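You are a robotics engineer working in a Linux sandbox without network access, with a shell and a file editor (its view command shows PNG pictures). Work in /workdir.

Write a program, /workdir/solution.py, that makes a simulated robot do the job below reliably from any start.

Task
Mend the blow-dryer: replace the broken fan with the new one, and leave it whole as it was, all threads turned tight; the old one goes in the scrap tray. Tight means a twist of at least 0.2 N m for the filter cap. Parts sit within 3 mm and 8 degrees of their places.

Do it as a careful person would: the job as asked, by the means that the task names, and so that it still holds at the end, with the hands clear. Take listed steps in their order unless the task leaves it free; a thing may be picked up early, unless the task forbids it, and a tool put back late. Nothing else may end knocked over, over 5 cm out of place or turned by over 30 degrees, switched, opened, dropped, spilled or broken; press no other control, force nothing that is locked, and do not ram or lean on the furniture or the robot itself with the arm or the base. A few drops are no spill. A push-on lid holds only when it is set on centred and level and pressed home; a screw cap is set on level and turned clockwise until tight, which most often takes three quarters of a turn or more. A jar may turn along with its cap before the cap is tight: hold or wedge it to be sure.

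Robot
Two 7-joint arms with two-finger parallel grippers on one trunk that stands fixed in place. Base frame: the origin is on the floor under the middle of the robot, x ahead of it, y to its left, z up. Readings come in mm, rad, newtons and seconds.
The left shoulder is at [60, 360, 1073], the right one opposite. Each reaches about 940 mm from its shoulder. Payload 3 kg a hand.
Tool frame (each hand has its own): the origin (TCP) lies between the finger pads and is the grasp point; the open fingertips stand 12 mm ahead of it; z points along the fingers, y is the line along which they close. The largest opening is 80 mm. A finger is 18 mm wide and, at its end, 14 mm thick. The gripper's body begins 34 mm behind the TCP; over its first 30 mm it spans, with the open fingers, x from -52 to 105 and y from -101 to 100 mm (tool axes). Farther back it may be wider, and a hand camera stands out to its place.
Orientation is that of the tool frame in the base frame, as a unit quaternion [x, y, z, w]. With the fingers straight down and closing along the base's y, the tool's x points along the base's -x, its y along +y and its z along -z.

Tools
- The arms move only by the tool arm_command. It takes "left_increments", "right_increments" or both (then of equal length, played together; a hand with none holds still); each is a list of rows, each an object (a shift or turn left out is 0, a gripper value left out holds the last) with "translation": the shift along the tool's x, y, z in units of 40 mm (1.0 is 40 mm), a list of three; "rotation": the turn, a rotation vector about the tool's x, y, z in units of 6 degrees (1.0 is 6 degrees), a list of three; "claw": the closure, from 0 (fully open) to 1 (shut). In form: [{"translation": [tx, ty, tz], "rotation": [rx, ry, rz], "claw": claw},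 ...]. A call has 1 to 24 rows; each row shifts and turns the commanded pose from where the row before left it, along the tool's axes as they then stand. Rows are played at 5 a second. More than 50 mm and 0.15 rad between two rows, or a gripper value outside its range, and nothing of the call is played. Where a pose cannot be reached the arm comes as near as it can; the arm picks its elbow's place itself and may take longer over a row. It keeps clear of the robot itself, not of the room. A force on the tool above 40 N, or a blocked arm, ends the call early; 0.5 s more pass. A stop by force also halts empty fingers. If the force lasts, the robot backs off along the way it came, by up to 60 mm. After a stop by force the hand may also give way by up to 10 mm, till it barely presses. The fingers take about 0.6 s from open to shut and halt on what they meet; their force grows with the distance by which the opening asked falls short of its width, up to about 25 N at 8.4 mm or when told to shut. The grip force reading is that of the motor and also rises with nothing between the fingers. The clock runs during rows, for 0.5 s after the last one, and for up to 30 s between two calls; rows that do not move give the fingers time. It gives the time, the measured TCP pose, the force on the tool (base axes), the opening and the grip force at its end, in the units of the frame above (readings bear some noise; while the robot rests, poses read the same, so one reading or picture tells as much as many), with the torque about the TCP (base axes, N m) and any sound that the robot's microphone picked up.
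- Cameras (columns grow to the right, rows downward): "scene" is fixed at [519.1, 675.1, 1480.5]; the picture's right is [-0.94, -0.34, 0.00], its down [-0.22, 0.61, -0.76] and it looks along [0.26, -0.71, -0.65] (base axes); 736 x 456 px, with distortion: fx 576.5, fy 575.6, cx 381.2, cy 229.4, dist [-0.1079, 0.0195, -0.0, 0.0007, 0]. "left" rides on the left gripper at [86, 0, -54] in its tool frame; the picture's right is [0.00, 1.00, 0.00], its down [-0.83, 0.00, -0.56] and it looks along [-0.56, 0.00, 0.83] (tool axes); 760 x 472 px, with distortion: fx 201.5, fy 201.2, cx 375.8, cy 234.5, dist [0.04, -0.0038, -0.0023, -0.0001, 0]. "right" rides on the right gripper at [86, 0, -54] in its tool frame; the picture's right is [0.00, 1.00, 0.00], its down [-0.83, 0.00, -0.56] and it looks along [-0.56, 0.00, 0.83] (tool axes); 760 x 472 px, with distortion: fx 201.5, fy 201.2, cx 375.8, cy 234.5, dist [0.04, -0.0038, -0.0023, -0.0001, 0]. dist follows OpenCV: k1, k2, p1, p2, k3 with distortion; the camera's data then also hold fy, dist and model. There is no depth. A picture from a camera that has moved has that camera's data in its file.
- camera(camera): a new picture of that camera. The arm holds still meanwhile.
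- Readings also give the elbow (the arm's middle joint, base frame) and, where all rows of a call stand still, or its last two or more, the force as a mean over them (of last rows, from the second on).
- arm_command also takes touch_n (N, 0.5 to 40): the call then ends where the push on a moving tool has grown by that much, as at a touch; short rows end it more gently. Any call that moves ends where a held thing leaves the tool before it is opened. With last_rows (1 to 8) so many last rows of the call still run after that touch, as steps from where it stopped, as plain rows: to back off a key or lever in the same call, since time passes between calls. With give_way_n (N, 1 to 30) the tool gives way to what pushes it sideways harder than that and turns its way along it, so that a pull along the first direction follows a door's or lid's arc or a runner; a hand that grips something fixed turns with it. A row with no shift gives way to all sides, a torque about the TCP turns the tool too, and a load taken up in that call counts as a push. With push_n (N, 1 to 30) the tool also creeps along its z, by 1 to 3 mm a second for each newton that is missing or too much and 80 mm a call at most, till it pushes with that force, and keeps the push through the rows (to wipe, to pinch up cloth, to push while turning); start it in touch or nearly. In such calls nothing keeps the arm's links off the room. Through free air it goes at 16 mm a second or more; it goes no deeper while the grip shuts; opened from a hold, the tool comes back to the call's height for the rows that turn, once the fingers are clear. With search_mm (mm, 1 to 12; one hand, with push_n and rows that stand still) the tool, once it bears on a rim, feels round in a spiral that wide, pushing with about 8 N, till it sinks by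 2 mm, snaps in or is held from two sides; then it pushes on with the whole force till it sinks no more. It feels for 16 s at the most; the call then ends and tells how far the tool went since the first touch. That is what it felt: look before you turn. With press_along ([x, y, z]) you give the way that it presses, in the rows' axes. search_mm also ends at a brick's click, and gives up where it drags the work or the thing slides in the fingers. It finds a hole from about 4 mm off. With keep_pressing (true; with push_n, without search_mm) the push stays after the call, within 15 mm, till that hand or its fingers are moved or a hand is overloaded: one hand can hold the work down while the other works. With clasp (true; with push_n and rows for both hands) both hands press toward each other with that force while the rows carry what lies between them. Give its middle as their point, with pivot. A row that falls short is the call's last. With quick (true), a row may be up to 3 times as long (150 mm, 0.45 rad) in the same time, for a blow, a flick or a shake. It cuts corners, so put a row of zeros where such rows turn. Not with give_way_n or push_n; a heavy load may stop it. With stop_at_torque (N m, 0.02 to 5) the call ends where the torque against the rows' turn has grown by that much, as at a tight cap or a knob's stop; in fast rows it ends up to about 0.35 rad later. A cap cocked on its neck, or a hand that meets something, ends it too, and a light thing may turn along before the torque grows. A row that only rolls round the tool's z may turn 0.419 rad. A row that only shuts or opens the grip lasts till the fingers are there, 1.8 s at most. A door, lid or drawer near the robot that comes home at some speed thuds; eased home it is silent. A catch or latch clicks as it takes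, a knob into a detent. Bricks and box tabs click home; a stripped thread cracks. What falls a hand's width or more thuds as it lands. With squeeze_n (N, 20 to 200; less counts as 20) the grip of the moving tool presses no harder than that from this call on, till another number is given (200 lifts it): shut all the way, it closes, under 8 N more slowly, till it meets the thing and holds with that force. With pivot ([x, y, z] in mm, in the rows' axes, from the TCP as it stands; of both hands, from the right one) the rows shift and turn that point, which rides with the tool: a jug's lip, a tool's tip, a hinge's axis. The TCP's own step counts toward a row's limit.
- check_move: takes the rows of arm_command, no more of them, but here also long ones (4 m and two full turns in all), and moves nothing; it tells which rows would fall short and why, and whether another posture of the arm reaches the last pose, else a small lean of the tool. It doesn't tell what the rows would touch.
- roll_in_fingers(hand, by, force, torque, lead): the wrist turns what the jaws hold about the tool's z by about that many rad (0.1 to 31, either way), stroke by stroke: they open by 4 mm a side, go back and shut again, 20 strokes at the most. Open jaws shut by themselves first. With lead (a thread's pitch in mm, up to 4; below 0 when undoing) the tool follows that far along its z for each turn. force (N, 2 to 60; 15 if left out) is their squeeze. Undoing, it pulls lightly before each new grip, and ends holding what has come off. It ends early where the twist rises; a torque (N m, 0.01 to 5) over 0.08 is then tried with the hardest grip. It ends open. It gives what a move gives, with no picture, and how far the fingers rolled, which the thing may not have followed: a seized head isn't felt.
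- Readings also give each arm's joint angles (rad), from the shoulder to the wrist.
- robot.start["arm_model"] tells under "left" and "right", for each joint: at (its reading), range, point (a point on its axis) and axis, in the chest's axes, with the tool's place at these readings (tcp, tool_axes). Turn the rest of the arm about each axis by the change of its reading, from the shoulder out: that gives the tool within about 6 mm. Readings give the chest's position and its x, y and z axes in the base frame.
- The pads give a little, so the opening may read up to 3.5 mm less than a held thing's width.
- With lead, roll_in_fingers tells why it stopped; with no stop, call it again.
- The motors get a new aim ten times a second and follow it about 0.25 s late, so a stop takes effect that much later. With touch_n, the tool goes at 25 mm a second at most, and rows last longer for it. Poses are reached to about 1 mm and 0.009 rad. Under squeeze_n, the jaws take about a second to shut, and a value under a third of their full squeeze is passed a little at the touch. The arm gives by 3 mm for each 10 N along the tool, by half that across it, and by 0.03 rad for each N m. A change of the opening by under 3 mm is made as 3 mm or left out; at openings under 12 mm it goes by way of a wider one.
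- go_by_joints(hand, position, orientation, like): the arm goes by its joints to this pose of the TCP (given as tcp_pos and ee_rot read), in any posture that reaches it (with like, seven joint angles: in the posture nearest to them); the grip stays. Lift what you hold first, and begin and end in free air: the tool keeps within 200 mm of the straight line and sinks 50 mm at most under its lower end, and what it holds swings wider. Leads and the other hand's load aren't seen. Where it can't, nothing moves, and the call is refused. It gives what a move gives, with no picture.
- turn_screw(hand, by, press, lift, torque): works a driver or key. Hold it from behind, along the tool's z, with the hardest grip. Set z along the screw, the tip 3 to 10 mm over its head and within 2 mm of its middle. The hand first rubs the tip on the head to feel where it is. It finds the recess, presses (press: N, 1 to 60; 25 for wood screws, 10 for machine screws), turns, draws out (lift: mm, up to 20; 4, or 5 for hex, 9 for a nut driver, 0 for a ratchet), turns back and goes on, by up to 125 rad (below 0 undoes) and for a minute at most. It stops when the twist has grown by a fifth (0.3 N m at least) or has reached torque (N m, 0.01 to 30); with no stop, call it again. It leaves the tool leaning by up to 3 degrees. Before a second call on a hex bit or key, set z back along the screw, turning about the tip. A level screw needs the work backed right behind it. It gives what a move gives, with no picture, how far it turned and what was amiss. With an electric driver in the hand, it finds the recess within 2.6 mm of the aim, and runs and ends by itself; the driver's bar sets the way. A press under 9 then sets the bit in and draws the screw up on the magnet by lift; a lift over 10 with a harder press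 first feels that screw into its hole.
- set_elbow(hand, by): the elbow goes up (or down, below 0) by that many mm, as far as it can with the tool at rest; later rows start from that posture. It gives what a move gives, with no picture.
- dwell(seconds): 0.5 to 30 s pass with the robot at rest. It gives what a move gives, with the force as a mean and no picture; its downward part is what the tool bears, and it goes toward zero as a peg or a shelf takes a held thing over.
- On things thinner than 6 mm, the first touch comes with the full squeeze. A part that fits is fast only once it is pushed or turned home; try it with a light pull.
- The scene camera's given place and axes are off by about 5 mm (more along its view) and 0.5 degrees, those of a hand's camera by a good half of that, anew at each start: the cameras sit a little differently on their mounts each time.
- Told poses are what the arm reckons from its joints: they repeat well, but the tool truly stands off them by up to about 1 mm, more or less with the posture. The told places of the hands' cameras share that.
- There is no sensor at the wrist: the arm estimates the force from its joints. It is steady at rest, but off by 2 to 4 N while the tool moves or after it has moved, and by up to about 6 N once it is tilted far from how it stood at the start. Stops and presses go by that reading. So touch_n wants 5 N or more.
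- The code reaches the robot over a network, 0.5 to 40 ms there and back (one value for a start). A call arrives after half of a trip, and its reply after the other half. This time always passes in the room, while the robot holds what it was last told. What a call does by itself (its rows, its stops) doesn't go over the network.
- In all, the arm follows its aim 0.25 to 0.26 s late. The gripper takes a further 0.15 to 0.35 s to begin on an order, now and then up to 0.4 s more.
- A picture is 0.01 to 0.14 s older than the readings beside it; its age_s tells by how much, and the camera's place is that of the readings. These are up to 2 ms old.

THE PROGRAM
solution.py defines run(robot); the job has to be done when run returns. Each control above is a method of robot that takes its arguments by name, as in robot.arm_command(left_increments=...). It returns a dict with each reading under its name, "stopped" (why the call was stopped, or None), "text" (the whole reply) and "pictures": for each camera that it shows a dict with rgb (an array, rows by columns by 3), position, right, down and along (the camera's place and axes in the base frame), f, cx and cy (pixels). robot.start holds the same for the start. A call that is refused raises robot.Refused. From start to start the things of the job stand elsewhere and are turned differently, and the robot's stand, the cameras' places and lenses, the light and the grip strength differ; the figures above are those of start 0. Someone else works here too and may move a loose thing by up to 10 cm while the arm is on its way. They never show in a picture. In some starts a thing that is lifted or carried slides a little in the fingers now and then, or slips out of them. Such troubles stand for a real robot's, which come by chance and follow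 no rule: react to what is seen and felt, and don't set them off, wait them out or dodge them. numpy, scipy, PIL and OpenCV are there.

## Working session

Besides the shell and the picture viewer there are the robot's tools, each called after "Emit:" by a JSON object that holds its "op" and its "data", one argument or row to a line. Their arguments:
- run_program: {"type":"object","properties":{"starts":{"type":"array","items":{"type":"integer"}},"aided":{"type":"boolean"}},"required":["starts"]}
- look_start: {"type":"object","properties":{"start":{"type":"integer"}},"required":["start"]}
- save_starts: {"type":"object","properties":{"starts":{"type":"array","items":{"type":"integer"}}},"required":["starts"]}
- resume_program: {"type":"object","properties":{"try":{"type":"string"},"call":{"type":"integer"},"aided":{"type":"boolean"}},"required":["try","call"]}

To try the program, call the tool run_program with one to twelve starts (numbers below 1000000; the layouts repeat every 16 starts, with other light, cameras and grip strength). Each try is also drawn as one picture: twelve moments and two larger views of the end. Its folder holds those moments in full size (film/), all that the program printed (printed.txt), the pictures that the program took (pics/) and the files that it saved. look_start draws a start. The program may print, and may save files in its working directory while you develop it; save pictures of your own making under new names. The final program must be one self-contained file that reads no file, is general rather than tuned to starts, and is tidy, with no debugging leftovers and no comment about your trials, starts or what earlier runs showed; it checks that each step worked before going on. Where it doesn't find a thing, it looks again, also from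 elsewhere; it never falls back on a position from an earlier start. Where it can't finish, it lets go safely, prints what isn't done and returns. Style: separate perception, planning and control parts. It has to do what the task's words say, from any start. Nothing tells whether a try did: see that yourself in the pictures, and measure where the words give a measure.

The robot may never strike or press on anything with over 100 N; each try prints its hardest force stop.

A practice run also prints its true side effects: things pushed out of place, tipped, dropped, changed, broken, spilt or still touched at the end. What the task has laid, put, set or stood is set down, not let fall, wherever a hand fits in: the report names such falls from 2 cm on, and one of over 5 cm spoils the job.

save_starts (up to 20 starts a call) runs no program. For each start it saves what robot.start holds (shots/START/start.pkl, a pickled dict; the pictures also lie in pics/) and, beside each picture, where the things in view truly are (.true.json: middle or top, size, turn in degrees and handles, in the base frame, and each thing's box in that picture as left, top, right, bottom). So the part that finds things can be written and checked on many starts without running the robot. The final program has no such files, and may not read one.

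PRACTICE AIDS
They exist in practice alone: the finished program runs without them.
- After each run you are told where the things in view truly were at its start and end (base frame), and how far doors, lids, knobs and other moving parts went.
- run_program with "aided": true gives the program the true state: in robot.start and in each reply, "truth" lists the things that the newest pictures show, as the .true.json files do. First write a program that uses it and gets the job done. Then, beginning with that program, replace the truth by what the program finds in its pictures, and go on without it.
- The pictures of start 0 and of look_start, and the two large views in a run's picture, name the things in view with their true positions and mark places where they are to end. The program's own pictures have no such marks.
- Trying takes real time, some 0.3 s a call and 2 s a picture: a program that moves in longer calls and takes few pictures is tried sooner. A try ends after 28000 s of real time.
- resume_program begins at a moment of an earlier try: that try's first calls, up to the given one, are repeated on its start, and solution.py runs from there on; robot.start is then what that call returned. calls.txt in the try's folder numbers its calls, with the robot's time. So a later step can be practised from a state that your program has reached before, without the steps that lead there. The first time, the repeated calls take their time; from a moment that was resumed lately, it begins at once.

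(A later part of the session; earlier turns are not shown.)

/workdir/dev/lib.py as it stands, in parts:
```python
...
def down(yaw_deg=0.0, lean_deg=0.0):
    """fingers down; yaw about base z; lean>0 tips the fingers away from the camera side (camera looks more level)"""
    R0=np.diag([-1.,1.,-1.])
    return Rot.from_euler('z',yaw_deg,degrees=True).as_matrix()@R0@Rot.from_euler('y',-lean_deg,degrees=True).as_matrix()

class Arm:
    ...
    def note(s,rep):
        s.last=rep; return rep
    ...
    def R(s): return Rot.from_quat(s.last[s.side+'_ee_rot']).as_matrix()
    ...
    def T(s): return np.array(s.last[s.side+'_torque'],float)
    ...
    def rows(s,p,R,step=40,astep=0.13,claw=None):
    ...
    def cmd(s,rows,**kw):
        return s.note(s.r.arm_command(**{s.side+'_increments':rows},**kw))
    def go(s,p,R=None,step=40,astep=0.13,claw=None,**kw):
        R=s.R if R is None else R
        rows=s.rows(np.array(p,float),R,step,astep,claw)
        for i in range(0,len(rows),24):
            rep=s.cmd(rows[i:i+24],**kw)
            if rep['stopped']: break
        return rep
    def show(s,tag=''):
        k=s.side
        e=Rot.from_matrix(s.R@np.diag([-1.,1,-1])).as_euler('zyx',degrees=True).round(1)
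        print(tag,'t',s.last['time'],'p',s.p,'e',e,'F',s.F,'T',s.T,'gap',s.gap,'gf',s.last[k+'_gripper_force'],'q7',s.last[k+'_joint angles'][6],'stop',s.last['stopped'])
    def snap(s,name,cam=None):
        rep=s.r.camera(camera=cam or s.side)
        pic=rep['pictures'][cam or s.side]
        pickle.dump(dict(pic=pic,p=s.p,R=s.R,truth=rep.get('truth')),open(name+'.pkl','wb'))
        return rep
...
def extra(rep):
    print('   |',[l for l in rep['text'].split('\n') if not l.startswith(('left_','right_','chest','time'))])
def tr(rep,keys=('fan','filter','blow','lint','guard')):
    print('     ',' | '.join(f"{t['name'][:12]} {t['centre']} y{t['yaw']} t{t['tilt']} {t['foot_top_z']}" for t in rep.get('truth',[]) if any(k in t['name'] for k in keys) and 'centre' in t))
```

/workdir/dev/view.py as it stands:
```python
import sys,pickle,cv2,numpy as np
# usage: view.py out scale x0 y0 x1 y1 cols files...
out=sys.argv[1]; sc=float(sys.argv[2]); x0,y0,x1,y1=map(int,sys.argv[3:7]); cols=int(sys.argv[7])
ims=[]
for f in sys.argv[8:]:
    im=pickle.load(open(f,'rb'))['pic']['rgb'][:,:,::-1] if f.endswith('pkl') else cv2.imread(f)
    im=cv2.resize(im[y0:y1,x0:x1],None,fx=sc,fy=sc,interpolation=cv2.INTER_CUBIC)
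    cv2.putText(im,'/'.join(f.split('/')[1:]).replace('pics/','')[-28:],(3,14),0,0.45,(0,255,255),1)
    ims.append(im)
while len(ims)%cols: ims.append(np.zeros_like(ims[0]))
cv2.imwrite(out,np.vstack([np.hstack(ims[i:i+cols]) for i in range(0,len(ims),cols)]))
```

Emit:
{"op": "resume_program", "data": {
  "try": "008_start0",
  "call": 44,
  "aided": true
}}

```text
start 0: the program ran to its end; ended at 116 s after 10 calls; force stops 0; side effects: sd fan old is still touched; picture: runs/009_start0/film.png
truly, at the start (base frame, mm): new fan middle [661.0, 149.0, 752.0], turned -91.0 degrees; filter cap middle [778.0, 112.0, 884.0], turned -25.0 degrees; scrap tray top [808.0, -18.0, 744.0], turned -90.0 degrees; cord inlet middle [646.0, 355.0, 750.0], turned -90.0 degrees; little pot middle [663.0, -156.0, 753.0], turned -90.0 degrees; capacitor middle [638.0, 435.0, 750.0], turned -90.0 degrees; little pot middle [663.0, -236.0, 753.0], turned -90.0 degrees; little funnel middle [753.0, -116.0, 762.0], turned -90.0 degrees; square lotion bottle middle [758.0, -183.0, 779.0], turned -82.0 degrees; switch block middle [646.0, 506.0, 750.0], turned -90.0 degrees
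truly, at the end (base frame, mm): lint basket middle [661.0, 219.0, 759.0], turned -24.0 degrees; new fan middle [661.0, 149.0, 752.0], turned -91.0 degrees; filter cap middle [660.0, 50.0, 766.0], turned -26.0 degrees; broken fan middle [778.0, 112.0, 901.0], turned -25.0 degrees; scrap tray top [808.0, -18.0, 744.0], turned -90.0 degrees; blow-dryer body middle [800.0, 159.0, 830.0], turned -25.0 degrees; scrap tray middle [808.0, -18.0, 753.0], turned -90.0 degrees; dryer repair leaflet middle [985.0, 125.0, 873.0], turned -91.0 degrees; little funnel middle [753.0, -116.0, 762.0], turned -90.0 degrees; square shampoo bottle middle [838.0, -116.0, 779.0], turned -82.0 degrees; cord inlet middle [646.0, 355.0, 750.0], turned -90.0 degrees; square lotion bottle middle [758.0, -183.0, 779.0], turned -82.0 degrees; top shell middle [780.0, 398.0, 763.0], turned -90.0 degrees; square spray bottle middle [838.0, -183.0, 779.0], turned -82.0 degrees; little pot middle [663.0, -156.0, 753.0], turned -90.0 degrees; capacitor middle [638.0, 435.0, 750.0], turned -90.0 degrees
78.7 112.8 898.3] e [ 0.   0.2 -0.1] F [-0.8 -1.6 -0.2] T [ 0.07 -0.09 -0.15] gap 12.9 gf 24.5 q7 0.41 stop None
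   | ["left joints allow a turn about the tool's z of: [4.363, -1.92]"]
      lint basket [661.0, 219.0, 759.0] y-24.0 t0 [740.0, 778.0] | new fan [661.0, 149.0, 752.0] y-91.0 t0 [740.0, 764.0] | filter cap [660.0, 50.0, 766.0] y-26.0 t0 [740.0, 792.0] | broken fan [778.0, 112.0, 887.0] y-25.0 t0 [875.0, 899.0] | blow-dryer b [800.0, 158.0, 817.0] y-25.0 t0 [743.0, 890.0]
 t 113.7 p [778.6 111.6 901.9] e [-0.  -0.1 -0.1] F [ 0.1 -0.3 -3. ] T [-0.17  0.15 -0.15] gap 12.9 gf 25.3 q7 0.414 stop None
   | ["left joints allow a turn about the tool's z of: [4.363, -1.745]"]
      lint basket [661.0, 219.0, 759.0] y-24.0 t0 [740.0, 778.0] | new fan [661.0, 149.0, 752.0] y-91.0 t0 [740.0, 764.0] | filter cap [660.0, 50.0, 766.0] y-26.0 t0 [740.0, 792.0] | broken fan [778.0, 112.0, 889.0] y-25.0 t0 [877.0, 902.0] | blow-dryer b [800.0, 158.0, 819.0] y-25.0 t0 [746.0, 892.0]
 t 114.4 p [778.6 111.5 904.3] e [-0.  -0.1 -0.1] F [ 0.5 -0.9 -3.2] T [-0.08  0.15 -0.19] gap 12.9 gf 25.3 q7 0.414 stop None
   | ["left joints allow a turn about the tool's z of: [4.363, -1.745]"]
      lint basket [661.0, 219.0, 759.0] y-24.0 t0 [740.0, 778.0] | new fan [661.0, 149.0, 752.0] y-91.0 t0 [740.0, 764.0] | filter cap [660.0, 50.0, 766.0] y-26.0 t0 [740.0, 792.0] | broken fan [778.0, 112.0, 894.0] y-25.0 t0 [882.0, 906.0] | blow-dryer b [799.0, 159.0, 824.0] y-25.0 t0 [750.0, 897.0]
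 t 115.3 p [778.3 111.9 908.7] e [-0.   0.1  0.3] F [-0.4 -1.  -2.6] T [ 0.06 -0.01 -0.21] gap 12.9 gf 25.3 q7 0.414 stop None
   | ["left joints allow a turn about the tool's z of: [4.363, -1.745]"]
      lint basket [661.0, 219.0, 759.0] y-24.0 t0 [740.0, 778.0] | new fan [661.0, 149.0, 752.0] y-91.0 t0 [740.0, 764.0] | filter cap [660.0, 50.0, 766.0] y-26.0 t0 [740.0, 792.0] | broken fan [778.0, 112.0, 901.0] y-25.0 t0 [888.0, 913.0] | blow-dryer b [800.0, 159.0, 830.0] y-25.0 t0 [757.0, 904.0]
 t 116.4 p [778.7 112.  915.5] e [-0.   0.1  0.2] F [-0.2 -1.5 -3.5] T [ 0.14  0.18 -0.26] gap 12.9 gf 25.1 q7 0.412 stop None
   | ["left joints allow a turn about the tool's z of: [4.363, -1.745]"]
      lint basket [661.0, 219.0, 759.0] y-24.0 t0 [740.0, 778.0] | new fan [661.0, 149.0, 752.0] y-91.0 t0 [740.0, 764.0] | filter cap [660.0, 50.0, 766.0] y-26.0 t0 [740.0, 792.0] | broken fan [778.0, 112.0, 901.0] y-25.0 t0 [888.0, 913.0] | blow-dryer b [800.0, 159.0, 830.0] y-25.0 t0 [757.0, 904.0]
```

```bash
cd /workdir; d=$(ls -d runs/* | tail -1); cat $d/printed.txt | sed 's/new fan[^|]*|//; s/filter cap[^|]*|//; s/lint bas[^|]*|//' | grep -v 'joints allow[^,]*,[^,]*$'; python3 dev/view.py dev/v.png 2 190 100 570 350 2 $d/*.pkl; tail -3 $d/calls.txt
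```

```text
 t 110.5 p [778.8 113.3 898.2] e [ 0.  -0.3  0.1] F [-0.3 -1.1  1.7] T [-0.09  0.05 -0.01] gap 80.0 gf 0.1 q7 0.414 stop None
 t 112.0 p [778.7 112.8 898.3] e [ 0.  -0.3 -0. ] F [-0.8 -2.9  1.5] T [ 0.   -0.04 -0.06] gap 12.9 gf 25.5 q7 0.414 stop None
         broken fan [778.0, 113.0, 883.0] y-25.0 t0 [871.0, 895.0] | blow-dryer b [800.0, 159.0, 813.0] y-25.0 t0 [740.0, 886.0]
         broken fan [778.0, 113.0, 883.0] y-25.0 t0 [871.0, 895.0] | blow-dryer b [800.0, 159.0, 813.0] y-25.0 t0 [740.0, 886.0]
 t 112.8 p [778.7 112.8 898.3] e [ 0.   0.2 -0.1] F [-0.8 -1.6 -0.2] T [ 0.07 -0.09 -0.15] gap 12.9 gf 24.5 q7 0.41 stop None
         broken fan [778.0, 112.0, 887.0] y-25.0 t0 [875.0, 899.0] | blow-dryer b [800.0, 158.0, 817.0] y-25.0 t0 [743.0, 890.0]
 t 113.7 p [778.6 111.6 901.9] e [-0.  -0.1 -0.1] F [ 0.1 -0.3 -3. ] T [-0.17  0.15 -0.15] gap 12.9 gf 25.3 q7 0.414 stop None
         broken fan [778.0, 112.0, 889.0] y-25.0 t0 [877.0, 902.0] | blow-dryer b [800.0, 158.0, 819.0] y-25.0 t0 [746.0, 892.0]
 t 114.4 p [778.6 111.5 904.3] e [-0.  -0.1 -0.1] F [ 0.5 -0.9 -3.2] T [-0.08  0.15 -0.19] gap 12.9 gf 25.3 q7 0.414 stop None
         broken fan [778.0, 112.0, 894.0] y-25.0 t0 [882.0, 906.0] | blow-dryer b [799.0, 159.0, 824.0] y-25.0 t0 [750.0, 897.0]
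 t 115.3 p [778.3 111.9 908.7] e [-0.   0.1  0.3] F [-0.4 -1.  -2.6] T [ 0.06 -0.01 -0.21] gap 12.9 gf 25.3 q7 0.414 stop None
         broken fan [778.0, 112.0, 901.0] y-25.0 t0 [888.0, 913.0] | blow-dryer b [800.0, 159.0, 830.0] y-25.0 t0 [757.0, 904.0]
 t 116.4 p [778.7 112.  915.5] e [-0.   0.1  0.2] F [-0.2 -1.5 -3.5] T [ 0.14  0.18 -0.26] gap 12.9 gf 25.1 q7 0.412 stop None
         broken fan [778.0, 112.0, 901.0] y-25.0 t0 [888.0, 913.0] | blow-dryer b [800.0, 159.0, 830.0] y-25.0 t0 [757.0, 904.0]
52 115.3 s arm_command
53 116.4 s arm_command
54 116.4 s camera
```

View /workdir/dev/v.png

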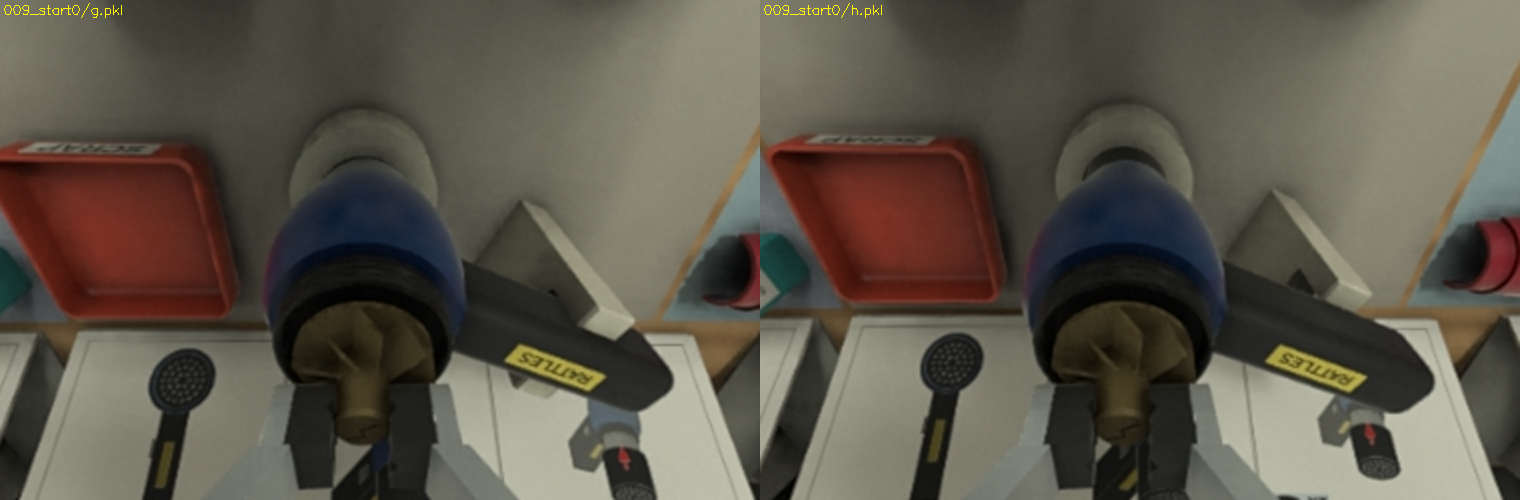

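```bash
cd /workdir; cat > dev/cam.py <<'E'
import numpy as np, cv2, pickle
class Cam:
    def __init__(s,pic):
        s.rgb=pic['rgb']; s.p=np.array(pic['position'],float)
        M=np.array([pic['right'],pic['down'],pic['along']],float); u,_,vt=np.linalg.svd(M); s.M=u@vt
        s.K=np.array([[pic['f'],0,pic['cx']],[0,pic.get('fy',pic['f']),pic['cy']],[0,0,1.]]); s.d=np.array(pic.get('dist',np.zeros(5)),float)
    def proj(s,P):
        P=np.asarray(P,float); Q=(P-s.p)@s.M.T; z=np.maximum(Q[...,2],1e-3); x=Q[...,0]/z; y=Q[...,1]/z
        r2=x*x+y*y; k1,k2,p1,p2,k3=s.d; g=1+r2*(k1+r2*(k2+r2*k3))
        xd=x*g+2*p1*x*y+p2*(r2+2*x*x); yd=y*g+p1*(r2+2*y*y)+2*p2*x*y
        return np.stack([s.K[0,0]*xd+s.K[0,2],s.K[1,1]*yd+s.K[1,2]],-1)
    def ray(s,uv):
        n=cv2.undistortPointsIter(np.array(uv,float).reshape(-1,1,2),s.K,s.d,None,None,(3,30,1e-9)).reshape(-1,2)
        d=np.c_[n,np.ones(len(n))]@s.M; return d/np.linalg.norm(d,axis=1,keepdims=True)
    def onz(s,uv,z):
        d=s.ray(uv); return s.p+d*((z-s.p[2])/d[:,2])[:,None]
def load(f):
    d=pickle.load(open(f,'rb')); c=Cam(d['pic']); c.info=d; return c
def tri(obs):
    A=np.zeros((3,3));b=np.zeros(3)
    for c,uv in obs:
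        d=c.ray(uv)[0]; M=np.eye(3)-np.outer(d,d); A+=M; b+=M@c.p
    return np.linalg.solve(A,b)
def circ(c,r,z,n=120):
    a=np.linspace(0,2*np.pi,n); return np.c_[c[0]+r*np.cos(a),c[1]+r*np.sin(a),np.full(n,z)]
def overlay(cam,polys,box,sc,gamma=1.0):
    x0,y0,x1,y1=box
    im=cv2.resize(cam.rgb[y0:y1,x0:x1,::-1],None,fx=sc,fy=sc,interpolation=cv2.INTER_CUBIC)
    im=(255*(im/255.)**gamma).astype(np.uint8)
    for P in polys:
        uv=(cam.proj(P)-[x0,y0]+0.5)*sc-0.5
        for p in uv: cv2.circle(im,(int(round(p[0])),int(round(p[1]))),0,(0,255,0),-1)
    return im
E
python3 - <<'E'
import sys; sys.path.insert(0,'dev')
from cam import *
def P(u,v): return (190+(u+.5)/2-.5,100+(v+.5)/2-.5)
b=load('runs/008_start0/b.pkl'); c=load('runs/008_start0/c.pkl'); d=load('runs/008_start0/d.pkl'); a=load('runs/008_start0/a.pkl'); h=load('runs/008_start0/held.pkl')
ax=np.array([778.4,111.9]); u=np.array([np.sin(np.radians(25)),np.cos(np.radians(25))]); v=np.array([u[1],-u[0]])
def rel(X): return np.round([(X[:2]-ax)@u,(X[:2]-ax)@v,X[2]],1)
print('label',rel(tri([(b,P(1277-760,792-500)),(c,P(538,1338-1000)),(d,P(1326-760,1206-1000)),(a,P(318,896-500)),(h,P(503,264))])))
print('fork foot',rel(c.onz([P(516,189)],740)[0]), 'fork top',rel(tri([(c,P(611,290)),(d,P(1419-760,153)),(b,P(1339-760,750-500))])))
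def box(u0,u1,w,z):
    t=np.linspace(0,1,40)[:,None]; C=[ax+u*u0+v*w,ax+u*u1+v*w,ax+u*u1-v*w,ax+u*u0-v*w]
    return np.vstack([np.c_[C[i]*(1-t)+C[(i+1)%4]*t,np.full(40,z)] for i in range(4)])
polys=[circ(ax,19.5,871),circ(ax,6.5,895),circ(ax,26,868),circ(ax,34,845),box(30,136,13,850)]
cv2.imwrite('dev/v.png',np.vstack([overlay(c,polys,(290,130,560,330),4,0.6),overlay(d,polys,(290,80,560,240),4,0.6)]))
E
```

```text
label [ 7.760e+01 -2.000e-01  8.455e+02]
fork foot [ 85.1 -25.8 740. ] fork top [ 96.8 -27.8 836.4]
```

View /workdir/dev/v.png

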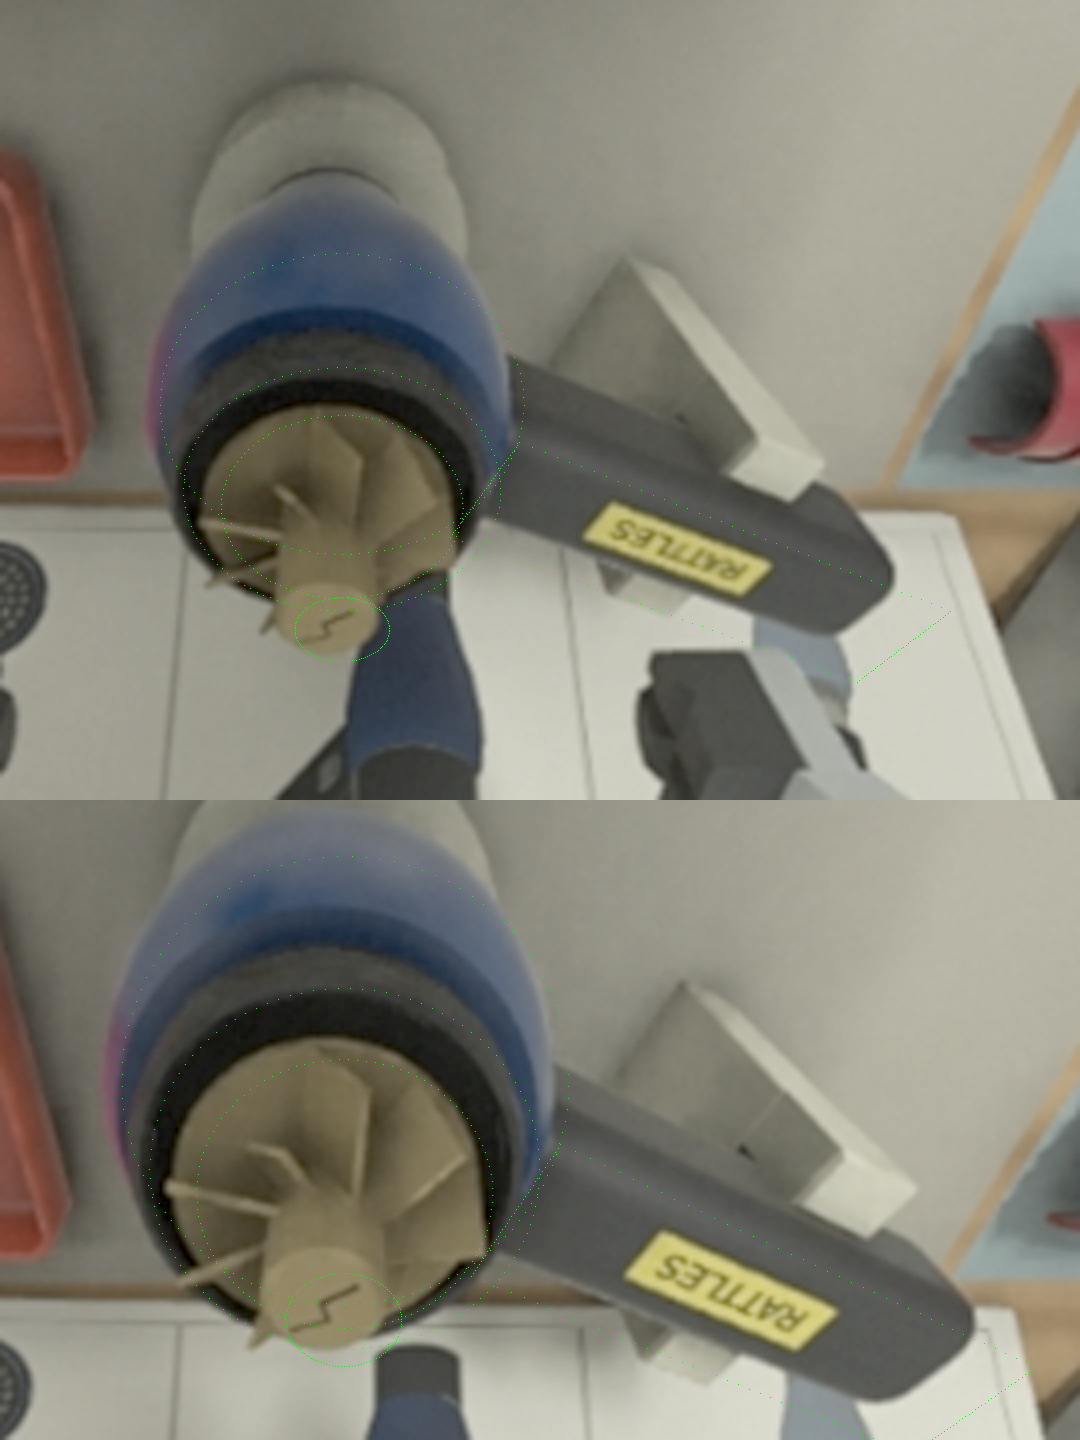

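```bash
cd /workdir; cat > dev/x3.py <<'E'
def run(robot):
    L=Arm(robot,'left'); R=Arm(robot,'right')
    R.go([600,-100,1000],down(0),claw=1); R.show()
    Rl=np.array([[0,0,1.],[-1,0,0],[0,-1,0]]).T   # x up, z toward -y
    Rl=Rl@Rot.from_euler('y',34,degrees=True).as_matrix()
    L.note(R.last)
    L.go([560,200,1000],down(-60,30)); L.show()
    L.go([600,100,1030],down(-90,56)); L.show()
    c=L.snap('side')
    R.note(L.last); R.go([600,-100,1000],down(90)); R.show(); L.snap('front')
    R.cmd([{'claw':0}]); L.snap('front2')
    print(robot.check_move(right_increments=R.rows(np.array([800,112,900.]),down(0),step=100))['text'])
    print(robot.check_move(right_increments=R.rows(np.array([600,112,1000.]),down(0),step=100)))
E
cat dev/lib.py dev/x3.py > solution.py
```

```text
(no output)
```

Emit:
{"op": "run_program", "data": {
  "starts": [0]
}}

```text
start 0: the program ran to its end; ended at 10 s after 10 calls; force stops 0; side effects: none; picture: runs/010_start0/film.png
truly, at the start (base frame, mm): new fan middle [661.0, 149.0, 752.0], turned -91.0 degrees; filter cap middle [778.0, 112.0, 884.0], turned -25.0 degrees; scrap tray top [808.0, -18.0, 744.0], turned -90.0 degrees; cord inlet middle [646.0, 355.0, 750.0], turned -90.0 degrees; little pot middle [663.0, -156.0, 753.0], turned -90.0 degrees; capacitor middle [638.0, 435.0, 750.0], turned -90.0 degrees; little pot middle [663.0, -236.0, 753.0], turned -90.0 degrees; little funnel middle [753.0, -116.0, 762.0], turned -90.0 degrees; square lotion bottle middle [758.0, -183.0, 779.0], turned -82.0 degrees; switch block middle [646.0, 506.0, 750.0], turned -90.0 degrees
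truly, at the end (base frame, mm): new fan middle [661.0, 149.0, 752.0], turned -91.0 degrees; filter cap middle [778.0, 112.0, 884.0], turned -25.0 degrees; scrap tray top [808.0, -18.0, 744.0], turned -90.0 degrees; little pot middle [663.0, -156.0, 753.0], turned -90.0 degrees; little funnel middle [753.0, -116.0, 762.0], turned -90.0 degrees; blow-dryer body middle [800.0, 158.0, 813.0], turned -25.0 degrees; square lotion bottle middle [758.0, -183.0, 779.0], turned -82.0 degrees; little pot middle [663.0, -236.0, 753.0], turned -90.0 degrees; square shampoo bottle middle [838.0, -116.0, 779.0], turned -82.0 degrees; scrap tray middle [808.0, -18.0, 753.0], turned -90.0 degrees; square spray bottle middle [838.0, -183.0, 779.0], turned -82.0 degrees; kit caddy middle [788.0, -321.0, 754.0], turned -90.0 degrees; cord inlet middle [646.0, 355.0, 750.0], turned -90.0 degrees; pot lid middle [663.0, -406.0, 746.0], turned -90.0 degrees; dryer repair leaflet middle [985.0, 125.0, 873.0], turned -91.0 degrees; capacitor middle [638.0, 435.0, 750.0], turned -90.0 degrees
 t 1.3 p [ 600.2  -99.6 1000.6] e [-0.1  0.2 -0.1] F [-0.9 -0.2 -0.7] T [-0.06 -0.19  0.16] gap 0.0 gf 19.6 q7 0.468 stop None
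 t 3.6 p [560.2 200.3 999.6] e [-63.6 -14.6 -26.3] F [-2.4  0.1  1.5] T [-0.03 -0.07  0.19] gap 80.0 gf 0.0 q7 -1.41 stop None
 t 5.3 p [ 600.1   99.8 1030.7] e [-89.9   0.2 -56.1] F [-2.4 -0.2  1.4] T [0.07 0.06 0.17] gap 80.0 gf 0.1 q7 -2.119 stop None
 t 8.5 p [ 600.1  -99.4 1000. ] e [90.3 -0.1  0.2] F [-1.3  0.4  0.2] T [-0.26 -0.2  -0.1 ] gap 0.0 gf 19.6 q7 -1.082 stop None
right hand would fall short: row 10, 11, 12, 13 (row 10: the arm would meet the other arm; short by 21.0 mm and 0.105 rad; no clear posture reaches the last pose from here)
{'stopped': None, 'text': 'every row is in reach', 'every row is in reach': '', 'pictures': {}}
```

```bash
cd /workdir; d=$(ls -d runs/* | tail -1); cat $d/printed.txt; python3 - <<E
import sys; sys.path.insert(0,'dev')
from cam import *
ims=[]
for n,ax in (('side',0),('front',0),('front2',0)):
    c=load('$d/'+n+'.pkl')
    X,Z=np.meshgrid(np.arange(-120,121,20),np.arange(-20,241,20))
    P=np.c_[600+X.ravel(),np.full(X.size,-100),1000+Z.ravel()]
    im=overlay(c,[],(230,150,530,430),2)
    for p,q in zip(P,(c.proj(P)-[230,150]+.5)*2-.5): cv2.circle(im,tuple(np.round(q).astype(int)),2,(0,0,255) if p[0]==600 or p[2]==1000 else (0,255,0),-1)
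    ims.append(im)
cv2.imwrite('dev/v.png',np.hstack(ims))
E
```

```text
 t 1.3 p [ 600.2  -99.6 1000.6] e [-0.1  0.2 -0.1] F [-0.9 -0.2 -0.7] T [-0.06 -0.19  0.16] gap 0.0 gf 19.6 q7 0.468 stop None
 t 3.6 p [560.2 200.3 999.6] e [-63.6 -14.6 -26.3] F [-2.4  0.1  1.5] T [-0.03 -0.07  0.19] gap 80.0 gf 0.0 q7 -1.41 stop None
 t 5.3 p [ 600.1   99.8 1030.7] e [-89.9   0.2 -56.1] F [-2.4 -0.2  1.4] T [0.07 0.06 0.17] gap 80.0 gf 0.1 q7 -2.119 stop None
 t 8.5 p [ 600.1  -99.4 1000. ] e [90.3 -0.1  0.2] F [-1.3  0.4  0.2] T [-0.26 -0.2  -0.1 ] gap 0.0 gf 19.6 q7 -1.082 stop None
right hand would fall short: row 10, 11, 12, 13 (row 10: the arm would meet the other arm; short by 21.0 mm and 0.105 rad; no clear posture reaches the last pose from here)
{'stopped': None, 'text': 'every row is in reach', 'every row is in reach': '', 'pictures': {}}
```

View /workdir/dev/v.png

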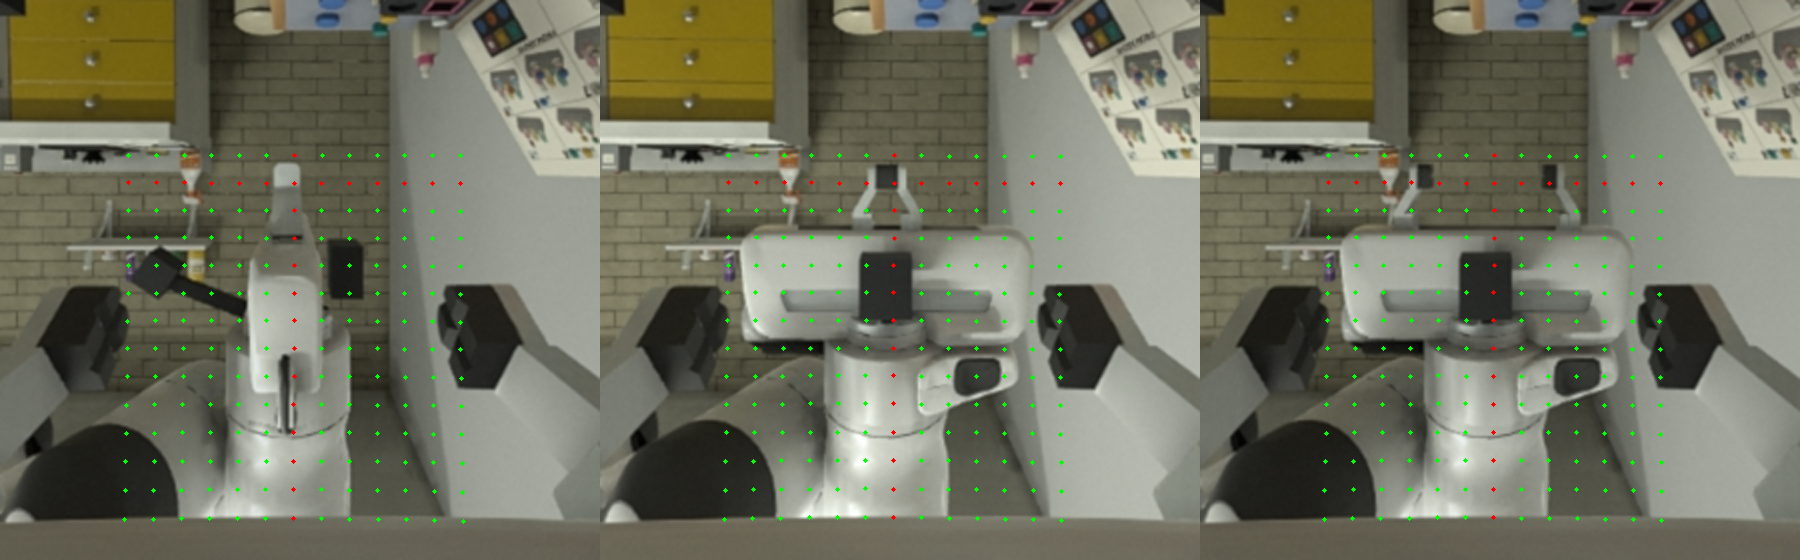

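```bash
cd /workdir; cat > dev/kin.py <<'E'
import numpy as np, pickle
from scipy.spatial.transform import Rotation as Rot
from scipy.optimize import least_squares
st=pickle.load(open('/workdir/shots/0/start.pkl','rb'))
def rodr(a,t):
    K=np.array([[0,-a[2],a[1]],[a[2],0,-a[0]],[-a[1],a[0],0]]); return np.eye(3)+np.sin(t)*K+(1-np.cos(t))*K@K
class Chain:
    def __init__(s,side):
        m=st['arm_model'][side]; s.q0=np.array(m['at']); s.rng=np.array(m['range']); s.pt=np.array(m['point'])+[0,0,1073]; s.ax=np.array(m['axis']); s.ax/=np.linalg.norm(s.ax,axis=1)[:,None]
        s.tcp=np.array(m['tcp'])+[0,0,1073]; s.R=Rot.from_matrix(np.array(m['tool_axes']).T).as_matrix()
    def fk(s,q):
        R=np.eye(3);t=np.zeros(3);P=[];A=[]
        for i in range(7):
            P.append(R@s.pt[i]+t); A.append(R@s.ax[i])
            Ri=rodr(s.ax[i],q[i]-s.q0[i]); t=R@(s.pt[i]-Ri@s.pt[i])+t; R=R@Ri
        return R@s.tcp+t,R@s.R,np.array(P),np.array(A)
    def ik(s,p,R,q=None,n=60):
        q=(s.q0 if q is None else q).copy()
        for _ in range(n):
            pp,RR,P,A=s.fk(q); e=np.r_[(p-pp)/300,Rot.from_matrix(R@RR.T).as_rotvec()]
            if np.linalg.norm(e)<1e-4: break
            J=np.vstack([np.cross(A,pp-P).T/300,A.T]); dq=J.T@np.linalg.solve(J@J.T+1e-3*np.eye(6),e)
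            q=np.clip(q+dq*min(1,0.3/np.abs(dq).max()),s.rng[:,0],s.rng[:,1])
        return q,np.linalg.norm(e)*300
CH={k:Chain(k) for k in('left','right')}
def pose(az,lean,spin=0):
    return Rot.from_euler('z',az,degrees=True).as_matrix()@np.diag([-1.,1,-1])@Rot.from_euler('y',-lean,degrees=True).as_matrix()@Rot.from_euler('z',spin,degrees=True).as_matrix()
BOX=[((-26,26),(-101,101),(-100,-34)),((-52,-26),(-16,16),(-84,-40)),((72,110),(-18,18),(-82,-42)),((26,72),(-8,8),(-100,-60)),((-48,48),(-48,48),(-260,-100)),((-9,9),(-14,14),(-8,12)),((-12,12),(-25,25),(-34,-8))]
def cloud(step=12):
    out=[]
    for b in BOX:
        g=np.stack(np.meshgrid(*[np.linspace(l,h,max(2,int((h-l)/step)+1)) for l,h in b]),-1).reshape(-1,3); out.append(g)
    return np.vstack(out)
CL=cloud()
def dist(P,p,R):
    Q=(P-p)@R; d=1e9
    for b in BOX:
        b=np.array(b); d=min(d,np.linalg.norm(np.maximum(0,np.maximum(b[:,0]-Q,Q-b[:,1])),axis=1).min())
    return d
E
python3 - <<'E'
import sys; sys.path.insert(0,'dev')
from kin import *
u=np.array([np.sin(np.radians(25)),np.cos(np.radians(25)),0])
D=[(778,112),(778,-88),(728,112),(728,-88)]
print('W right')
for az in (35,50,65):
  for lean in (15,20,25,30):
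    r=[]
    for d in D:
        for z in (898,935):
            q,e=CH['right'].ik(np.array([*d,z]),pose(az,lean)); r.append(f'{e:4.1f}/{q[3]:.2f}')
    print(az,lean,r)
print('H left')
for az in (-25,-45,-60,-75):
  for lean in (30,40,50):
    r=[]
    for d in D:
        q,e=CH['left'].ik(np.array([*d,855])+52*u,pose(az,lean,-90*0+0)@Rot.from_euler('z',-90,degrees=True).as_matrix()); r.append(f'{e:4.1f}/{q[3]:.2f}/{q[6]:.2f}')
    R=pose(az,lean,-90); pH=np.array([0,0,845.])+52*u; pH=pH-12*R[:,2]+[0,0,14*np.sin(np.radians(lean))]
    P=CL@R.T+pH
    cl=[round(dist(P,np.array([0,0,898.]),pose(a,l))) for a,l in ((35,20),(50,20),(65,20),(50,30),(65,30))]
    barrel=np.min(np.hypot(P[P[:,2]<875,0],P[P[:,2]<875,1]))-34
    print(az,lean,r,cl,round(barrel),R[:,0].round(2),P[:,2].min().round())
E
```

```text
W right
35 15 [' 1.1/0.47', ' 2.1/0.50', ' 0.0/1.47', ' 0.0/1.47', ' 0.0/1.14', ' 0.0/1.13', ' 0.0/1.72', ' 0.0/1.71']
35 20 [' 0.0/0.85', ' 0.0/0.85', ' 0.0/1.56', ' 0.0/1.55', ' 0.0/1.25', ' 0.0/1.25', ' 0.0/1.79', ' 0.0/1.79']
35 25 [' 0.0/1.01', ' 0.0/1.02', ' 0.0/1.62', ' 0.0/1.63', ' 0.0/1.34', ' 0.0/1.35', ' 0.0/1.85', ' 0.0/1.85']
35 30 [' 0.0/1.12', ' 0.0/1.13', ' 0.0/1.68', ' 0.0/1.69', ' 0.0/1.42', ' 0.0/1.42', ' 0.0/1.90', ' 0.0/1.90']
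50 15 [' 3.4/0.54', ' 4.8/0.56', ' 0.0/1.45', ' 0.0/1.44', ' 0.0/1.12', ' 0.0/1.11', ' 0.0/1.70', ' 0.0/1.69']
50 20 [' 0.0/0.82', ' 0.0/0.81', ' 0.0/1.52', ' 0.0/1.52', ' 0.0/1.24', ' 0.0/1.24', ' 0.0/1.76', ' 0.0/1.75']
50 25 [' 0.0/0.98', ' 0.0/0.99', ' 0.0/1.58', ' 0.0/1.58', ' 0.0/1.33', ' 0.0/1.33', ' 0.0/1.81', ' 0.0/1.81']
50 30 [' 0.0/1.10', ' 0.0/1.11', ' 0.0/1.63', ' 0.0/1.64', ' 0.0/1.41', ' 0.0/1.41', ' 0.0/1.85', ' 0.0/1.85']
65 15 ['13.0/0.51', '11.7/0.61', ' 0.0/1.40', ' 0.0/1.39', ' 0.0/1.08', ' 0.0/1.07', ' 0.0/1.66', ' 0.0/1.65']
65 20 [' 0.0/0.68', ' 0.0/0.66', ' 0.0/1.46', ' 0.0/1.45', ' 0.0/1.19', ' 0.0/1.19', ' 0.0/1.71', ' 0.0/1.70']
65 25 [' 0.0/0.89', ' 0.0/0.88', ' 0.0/1.51', ' 0.0/1.51', ' 0.0/1.28', ' 0.0/1.28', ' 0.0/1.75', ' 0.0/1.75']
65 30 [' 0.0/1.01', ' 0.0/1.01', ' 0.0/1.55', ' 0.0/1.55', ' 0.0/1.35', ' 0.0/1.36', ' 0.0/1.78', ' 0.0/1.78']
H left
-25 30 [' 0.0/1.66/1.08', ' 0.0/1.24/1.61', ' 0.0/1.87/1.05', ' 0.0/1.51/1.65'] [0, 0, 0, 0, 0] 7 [-0.42 -0.91 -0.  ] 841.0
-25 40 [' 0.0/1.68/0.64', ' 0.0/1.33/1.43', ' 0.0/1.85/0.43', ' 0.0/1.58/1.40'] [0, 0, 0, 0, 0] 8 [-0.42 -0.91 -0.  ] 824.0
-25 50 [' 0.0/1.57/-0.17', ' 0.0/1.31/0.98', ' 0.0/1.64/-0.95', ' 0.0/1.51/0.80'] [0, 0, 0, 0, 0] 9 [-0.42 -0.91 -0.  ] 808.0
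-45 30 [' 0.0/1.60/0.55', ' 0.0/1.21/1.06', ' 0.0/1.82/0.46', ' 0.0/1.49/1.06'] [0, 0, 0, 0, 0] 6 [-0.71 -0.71 -0.  ] 841.0
-45 40 [' 0.0/1.62/0.12', ' 0.0/1.30/0.77', ' 0.0/1.80/-0.08', ' 0.0/1.54/0.69'] [0, 0, 0, 0, 0] 6 [-0.71 -0.71 -0.  ] 824.0
-45 50 [' 0.0/1.58/-0.43', ' 0.0/1.29/0.25', ' 0.0/1.74/-0.68', ' 0.0/1.46/-0.08'] [0, 0, 0, 0, 0] 7 [-0.71 -0.71 -0.  ] 808.0
-60 30 [' 0.0/1.52/0.26', ' 0.0/1.14/0.71', ' 0.0/1.75/0.16', ' 0.0/1.44/0.68'] [0, 0, 0, 0, 0] 4 [-0.87 -0.5  -0.  ] 841.0
-60 40 [' 0.0/1.55/-0.07', ' 0.0/1.23/0.42', ' 0.0/1.76/-0.21', ' 0.0/1.49/0.31'] [0, 0, 0, 0, 0] 5 [-0.87 -0.5  -0.  ] 824.0
-60 50 [' 0.0/1.55/-0.40', ' 0.0/1.25/0.01', ' 0.0/1.75/-0.56', ' 0.0/1.47/-0.21'] [0, 0, 0, 0, 0] 6 [-0.87 -0.5  -0.  ] 808.0
-75 30 [' 0.0/1.42/0.03', ' 0.0/1.00/0.43', ' 0.0/1.67/-0.06', ' 0.0/1.36/0.38'] [0, 0, 0, 0, 0] 3 [-0.97 -0.26 -0.  ] 841.0
-75 40 [' 0.0/1.44/-0.20', ' 0.0/1.10/0.19', ' 0.0/1.68/-0.32', ' 0.0/1.41/0.08'] [0, 0, 0, 0, 0] 4 [-0.97 -0.26 -0.  ] 824.0
-75 50 [' 0.0/1.44/-0.41', ' 0.0/1.14/-0.09', ' 0.0/1.67/-0.54', ' 0.0/1.42/-0.25'] [0, 0, 0, 0, 0] 5 [-0.97 -0.26 -0.  ] 808.0
```

```bash
cd /workdir; python3 - <<'E'
import sys; sys.path.insert(0,'dev')
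from kin import *
u=np.array([np.sin(np.radians(25)),np.cos(np.radians(25)),0])
D=[(778,112),(778,-88),(728,112),(728,-88)]
print('H left')
for spin in (90,45,0):
 for az in (-45,-60,-75,-90):
  for lean in (30,45):
    r=[]
    for d in D:
        q,e=CH['left'].ik(np.array([*d,855])+52*u,pose(az,lean,spin)); r.append(f'{e:3.0f}/{q[3]:.2f}/{q[6]:.1f}')
    R=pose(az,lean,spin); pH=np.array([0,0,845.])+52*u; pH=pH-12*R[:,2]+[0,0,12*np.sin(np.radians(lean))]
    P=CL@R.T+pH
    cl=[round(min(dist(P,np.array([0,0,z]),pose(a,l)) for z in (898,915,930))) for a,l in ((35,22),(50,22),(65,22),(50,30),(65,30))]
    barrel=np.min(np.hypot(P[P[:,2]<875,0],P[P[:,2]<875,1]))-34
    print(spin,az,lean,r,cl,round(barrel),P[:,2].min().round())
E
```

```text
H left
90 -45 30 ['  0/1.62/-2.1', '  0/1.19/-1.7', '  0/1.85/-2.1', '  0/1.47/-1.6'] [0, 0, 0, 0, 0] 6 840.0
90 -45 45 ['  0/1.63/-1.7', '  0/1.27/-1.4', '  0/1.80/-1.5', '  0/1.47/-1.1'] [0, 0, 0, 0, 0] 7 815.0
90 -60 30 ['  0/1.55/-2.6', '  0/1.13/-2.1', '  0/1.79/-2.6', '  0/1.44/-2.0'] [0, 0, 0, 0, 0] 4 840.0
90 -60 45 ['  0/1.63/-2.5', '  0/1.24/-2.0', '  0/1.86/-2.5', '  0/1.48/-1.8'] [0, 0, 0, 0, 0] 5 815.0
90 -75 30 ['  0/1.44/-3.0', '  0/1.01/-2.5', '  0/1.69/-3.1', '  0/1.37/-2.5'] [0, 0, 0, 0, 0] 3 840.0
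90 -75 45 ['  0/1.47/-3.3', '  0/1.15/-2.5', '  0/1.67/-3.6', '  0/1.45/-2.4'] [0, 0, 0, 0, 0] 5 815.0
90 -90 30 ['  0/1.28/-3.3', '  0/0.73/-2.8', '  0/1.56/-3.4', '  0/1.23/-2.9'] [0, 0, 0, 0, 0] 3 840.0
90 -90 45 ['  0/1.25/-3.6', '  0/0.90/-3.1', '  9/1.53/-3.6', '  0/1.29/-3.2'] [0, 0, 0, 0, 0] 5 815.0
45 -45 30 ['  0/1.62/-1.5', '  0/1.21/-1.0', '  0/1.85/-1.6', '  0/1.49/-0.9'] [0, 0, 0, 0, 3] 5 843.0
45 -45 45 ['  0/1.72/-1.6', '  0/1.33/-0.9', '  0/1.94/-1.7', '  0/1.56/-0.7'] [0, 0, 8, 0, 12] 4 823.0
45 -60 30 ['  0/1.54/-1.9', '  0/1.14/-1.4', '  0/1.78/-2.0', '  0/1.45/-1.4'] [0, 0, 5, 2, 7] 8 843.0
45 -60 45 ['  0/1.60/-2.4', '  0/1.30/-1.6', '  0/1.78/-2.7', '  0/1.57/-1.5'] [0, 8, 20, 14, 19] 8 823.0
45 -75 30 ['  0/1.43/-2.2', '  0/1.01/-1.8', '  0/1.68/-2.4', '  0/1.37/-1.8'] [0, 8, 9, 8, 11] 10 843.0
45 -75 45 ['  0/1.45/-2.6', '  0/1.16/-2.1', '  0/1.67/-2.8', '  0/1.46/-2.2'] [6, 24, 26, 24, 25] 11 823.0
45 -90 30 ['  0/1.27/-2.5', '  0/0.73/-2.1', '  0/1.56/-2.6', '  0/1.23/-2.1'] [7, 13, 13, 13, 14] 8 843.0
45 -90 45 ['  0/1.25/-2.8', '  0/0.89/-2.4', '  0/1.53/-2.9', '  0/1.28/-2.5'] [20, 29, 31, 30, 32] 10 823.0
0 -45 30 ['  0/1.62/-0.9', '  0/1.21/-0.3', '  0/1.84/-0.9', '  0/1.50/-0.3'] [0, 0, 0, 0, 0] -4 843.0
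0 -45 45 ['  0/1.68/-1.4', '  0/1.36/-0.5', '  0/1.85/-1.6', '  0/1.61/-0.5'] [0, 0, 0, 0, 0] 3 814.0
0 -60 30 ['  0/1.54/-1.2', '  0/1.14/-0.7', '  0/1.77/-1.3', '  0/1.45/-0.8'] [0, 0, 0, 0, 0] 0 843.0
0 -60 45 ['  0/1.57/-1.7', '  0/1.29/-1.1', '  0/1.76/-1.9', '  0/1.55/-1.2'] [0, 0, 0, 0, 0] 3 814.0
0 -75 30 ['  0/1.42/-1.5', '  0/1.01/-1.1', '  0/1.67/-1.6', '  0/1.36/-1.1'] [0, 0, 0, 0, 1] 3 843.0
0 -75 45 ['  0/1.45/-1.9', '  0/1.15/-1.4', '  0/1.67/-2.0', '  0/1.43/-1.6'] [0, 3, 11, 5, 16] 5 814.0
0 -90 30 ['  0/1.27/-1.7', '  0/0.73/-1.3', '  0/1.56/-1.8', '  0/1.23/-1.4'] [0, 0, 11, 3, 14] 6 843.0
0 -90 45 ['  0/1.25/-2.0', '  0/0.88/-1.6', '  0/1.53/-2.1', '  0/1.28/-1.7'] [6, 17, 28, 21, 32] 8 814.0
```

```bash
cd /workdir; cat >> dev/lib.py <<'E'
def pose(az,lean,spin=0):
    return down(az,lean)@Rot.from_euler('z',spin,degrees=True).as_matrix()
E
cat > dev/x3.py <<'E'
def run(robot):
    L=Arm(robot,'left'); R=Arm(robot,'right')
    c=np.array([778.5,112.,0]); u=np.array([np.sin(np.radians(25)),np.cos(np.radians(25)),0]); Z=np.array([0,0,1.])
    L.go(c+950*Z)
    RH=pose(-85,45,45); pH=c+52*u+845*Z-12*RH[:,2]+12*np.sin(np.radians(45))*Z
    L.go(pH+70*Z+30*u,RH,claw=1); L.show()
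    L.go(pH+12*Z,RH,step=20); L.show(); L.snap('l0')
    R.note(L.last); RW=pose(55,22)
    R.go(c+945*Z-30*RW[:,2],RW,claw=0.55); R.show()
    R.go(c+915*Z,RW,step=15); R.show(); R.snap('r0')
    L.note(R.last); rep=L.go(pH-15*Z,RH,step=3,touch_n=8); L.show(); tr(rep)
    z=L.p[2]
    rep=L.go(L.p-3*Z,RH,step=1); L.show(); tr(rep)
    R.note(L.last)
    rep=R.go(c+899*Z,RW,step=5); R.show()
    rep=R.cmd([{'claw':1}]); R.show(); tr(R.snap('r1')); R.snap('s1','scene')
    for i in range(12):
        rep=R.cmd([{'translation':(RW.T@Z*2/40).tolist()},{},{}]); R.show(); print('   LF',rep['left_wrist_force'],rep['left_tcp_pos']); tr(rep); extra(rep)
    R.snap('r2')
E
cat dev/lib.py dev/x3.py > solution.py
```

```text
(no output)
```

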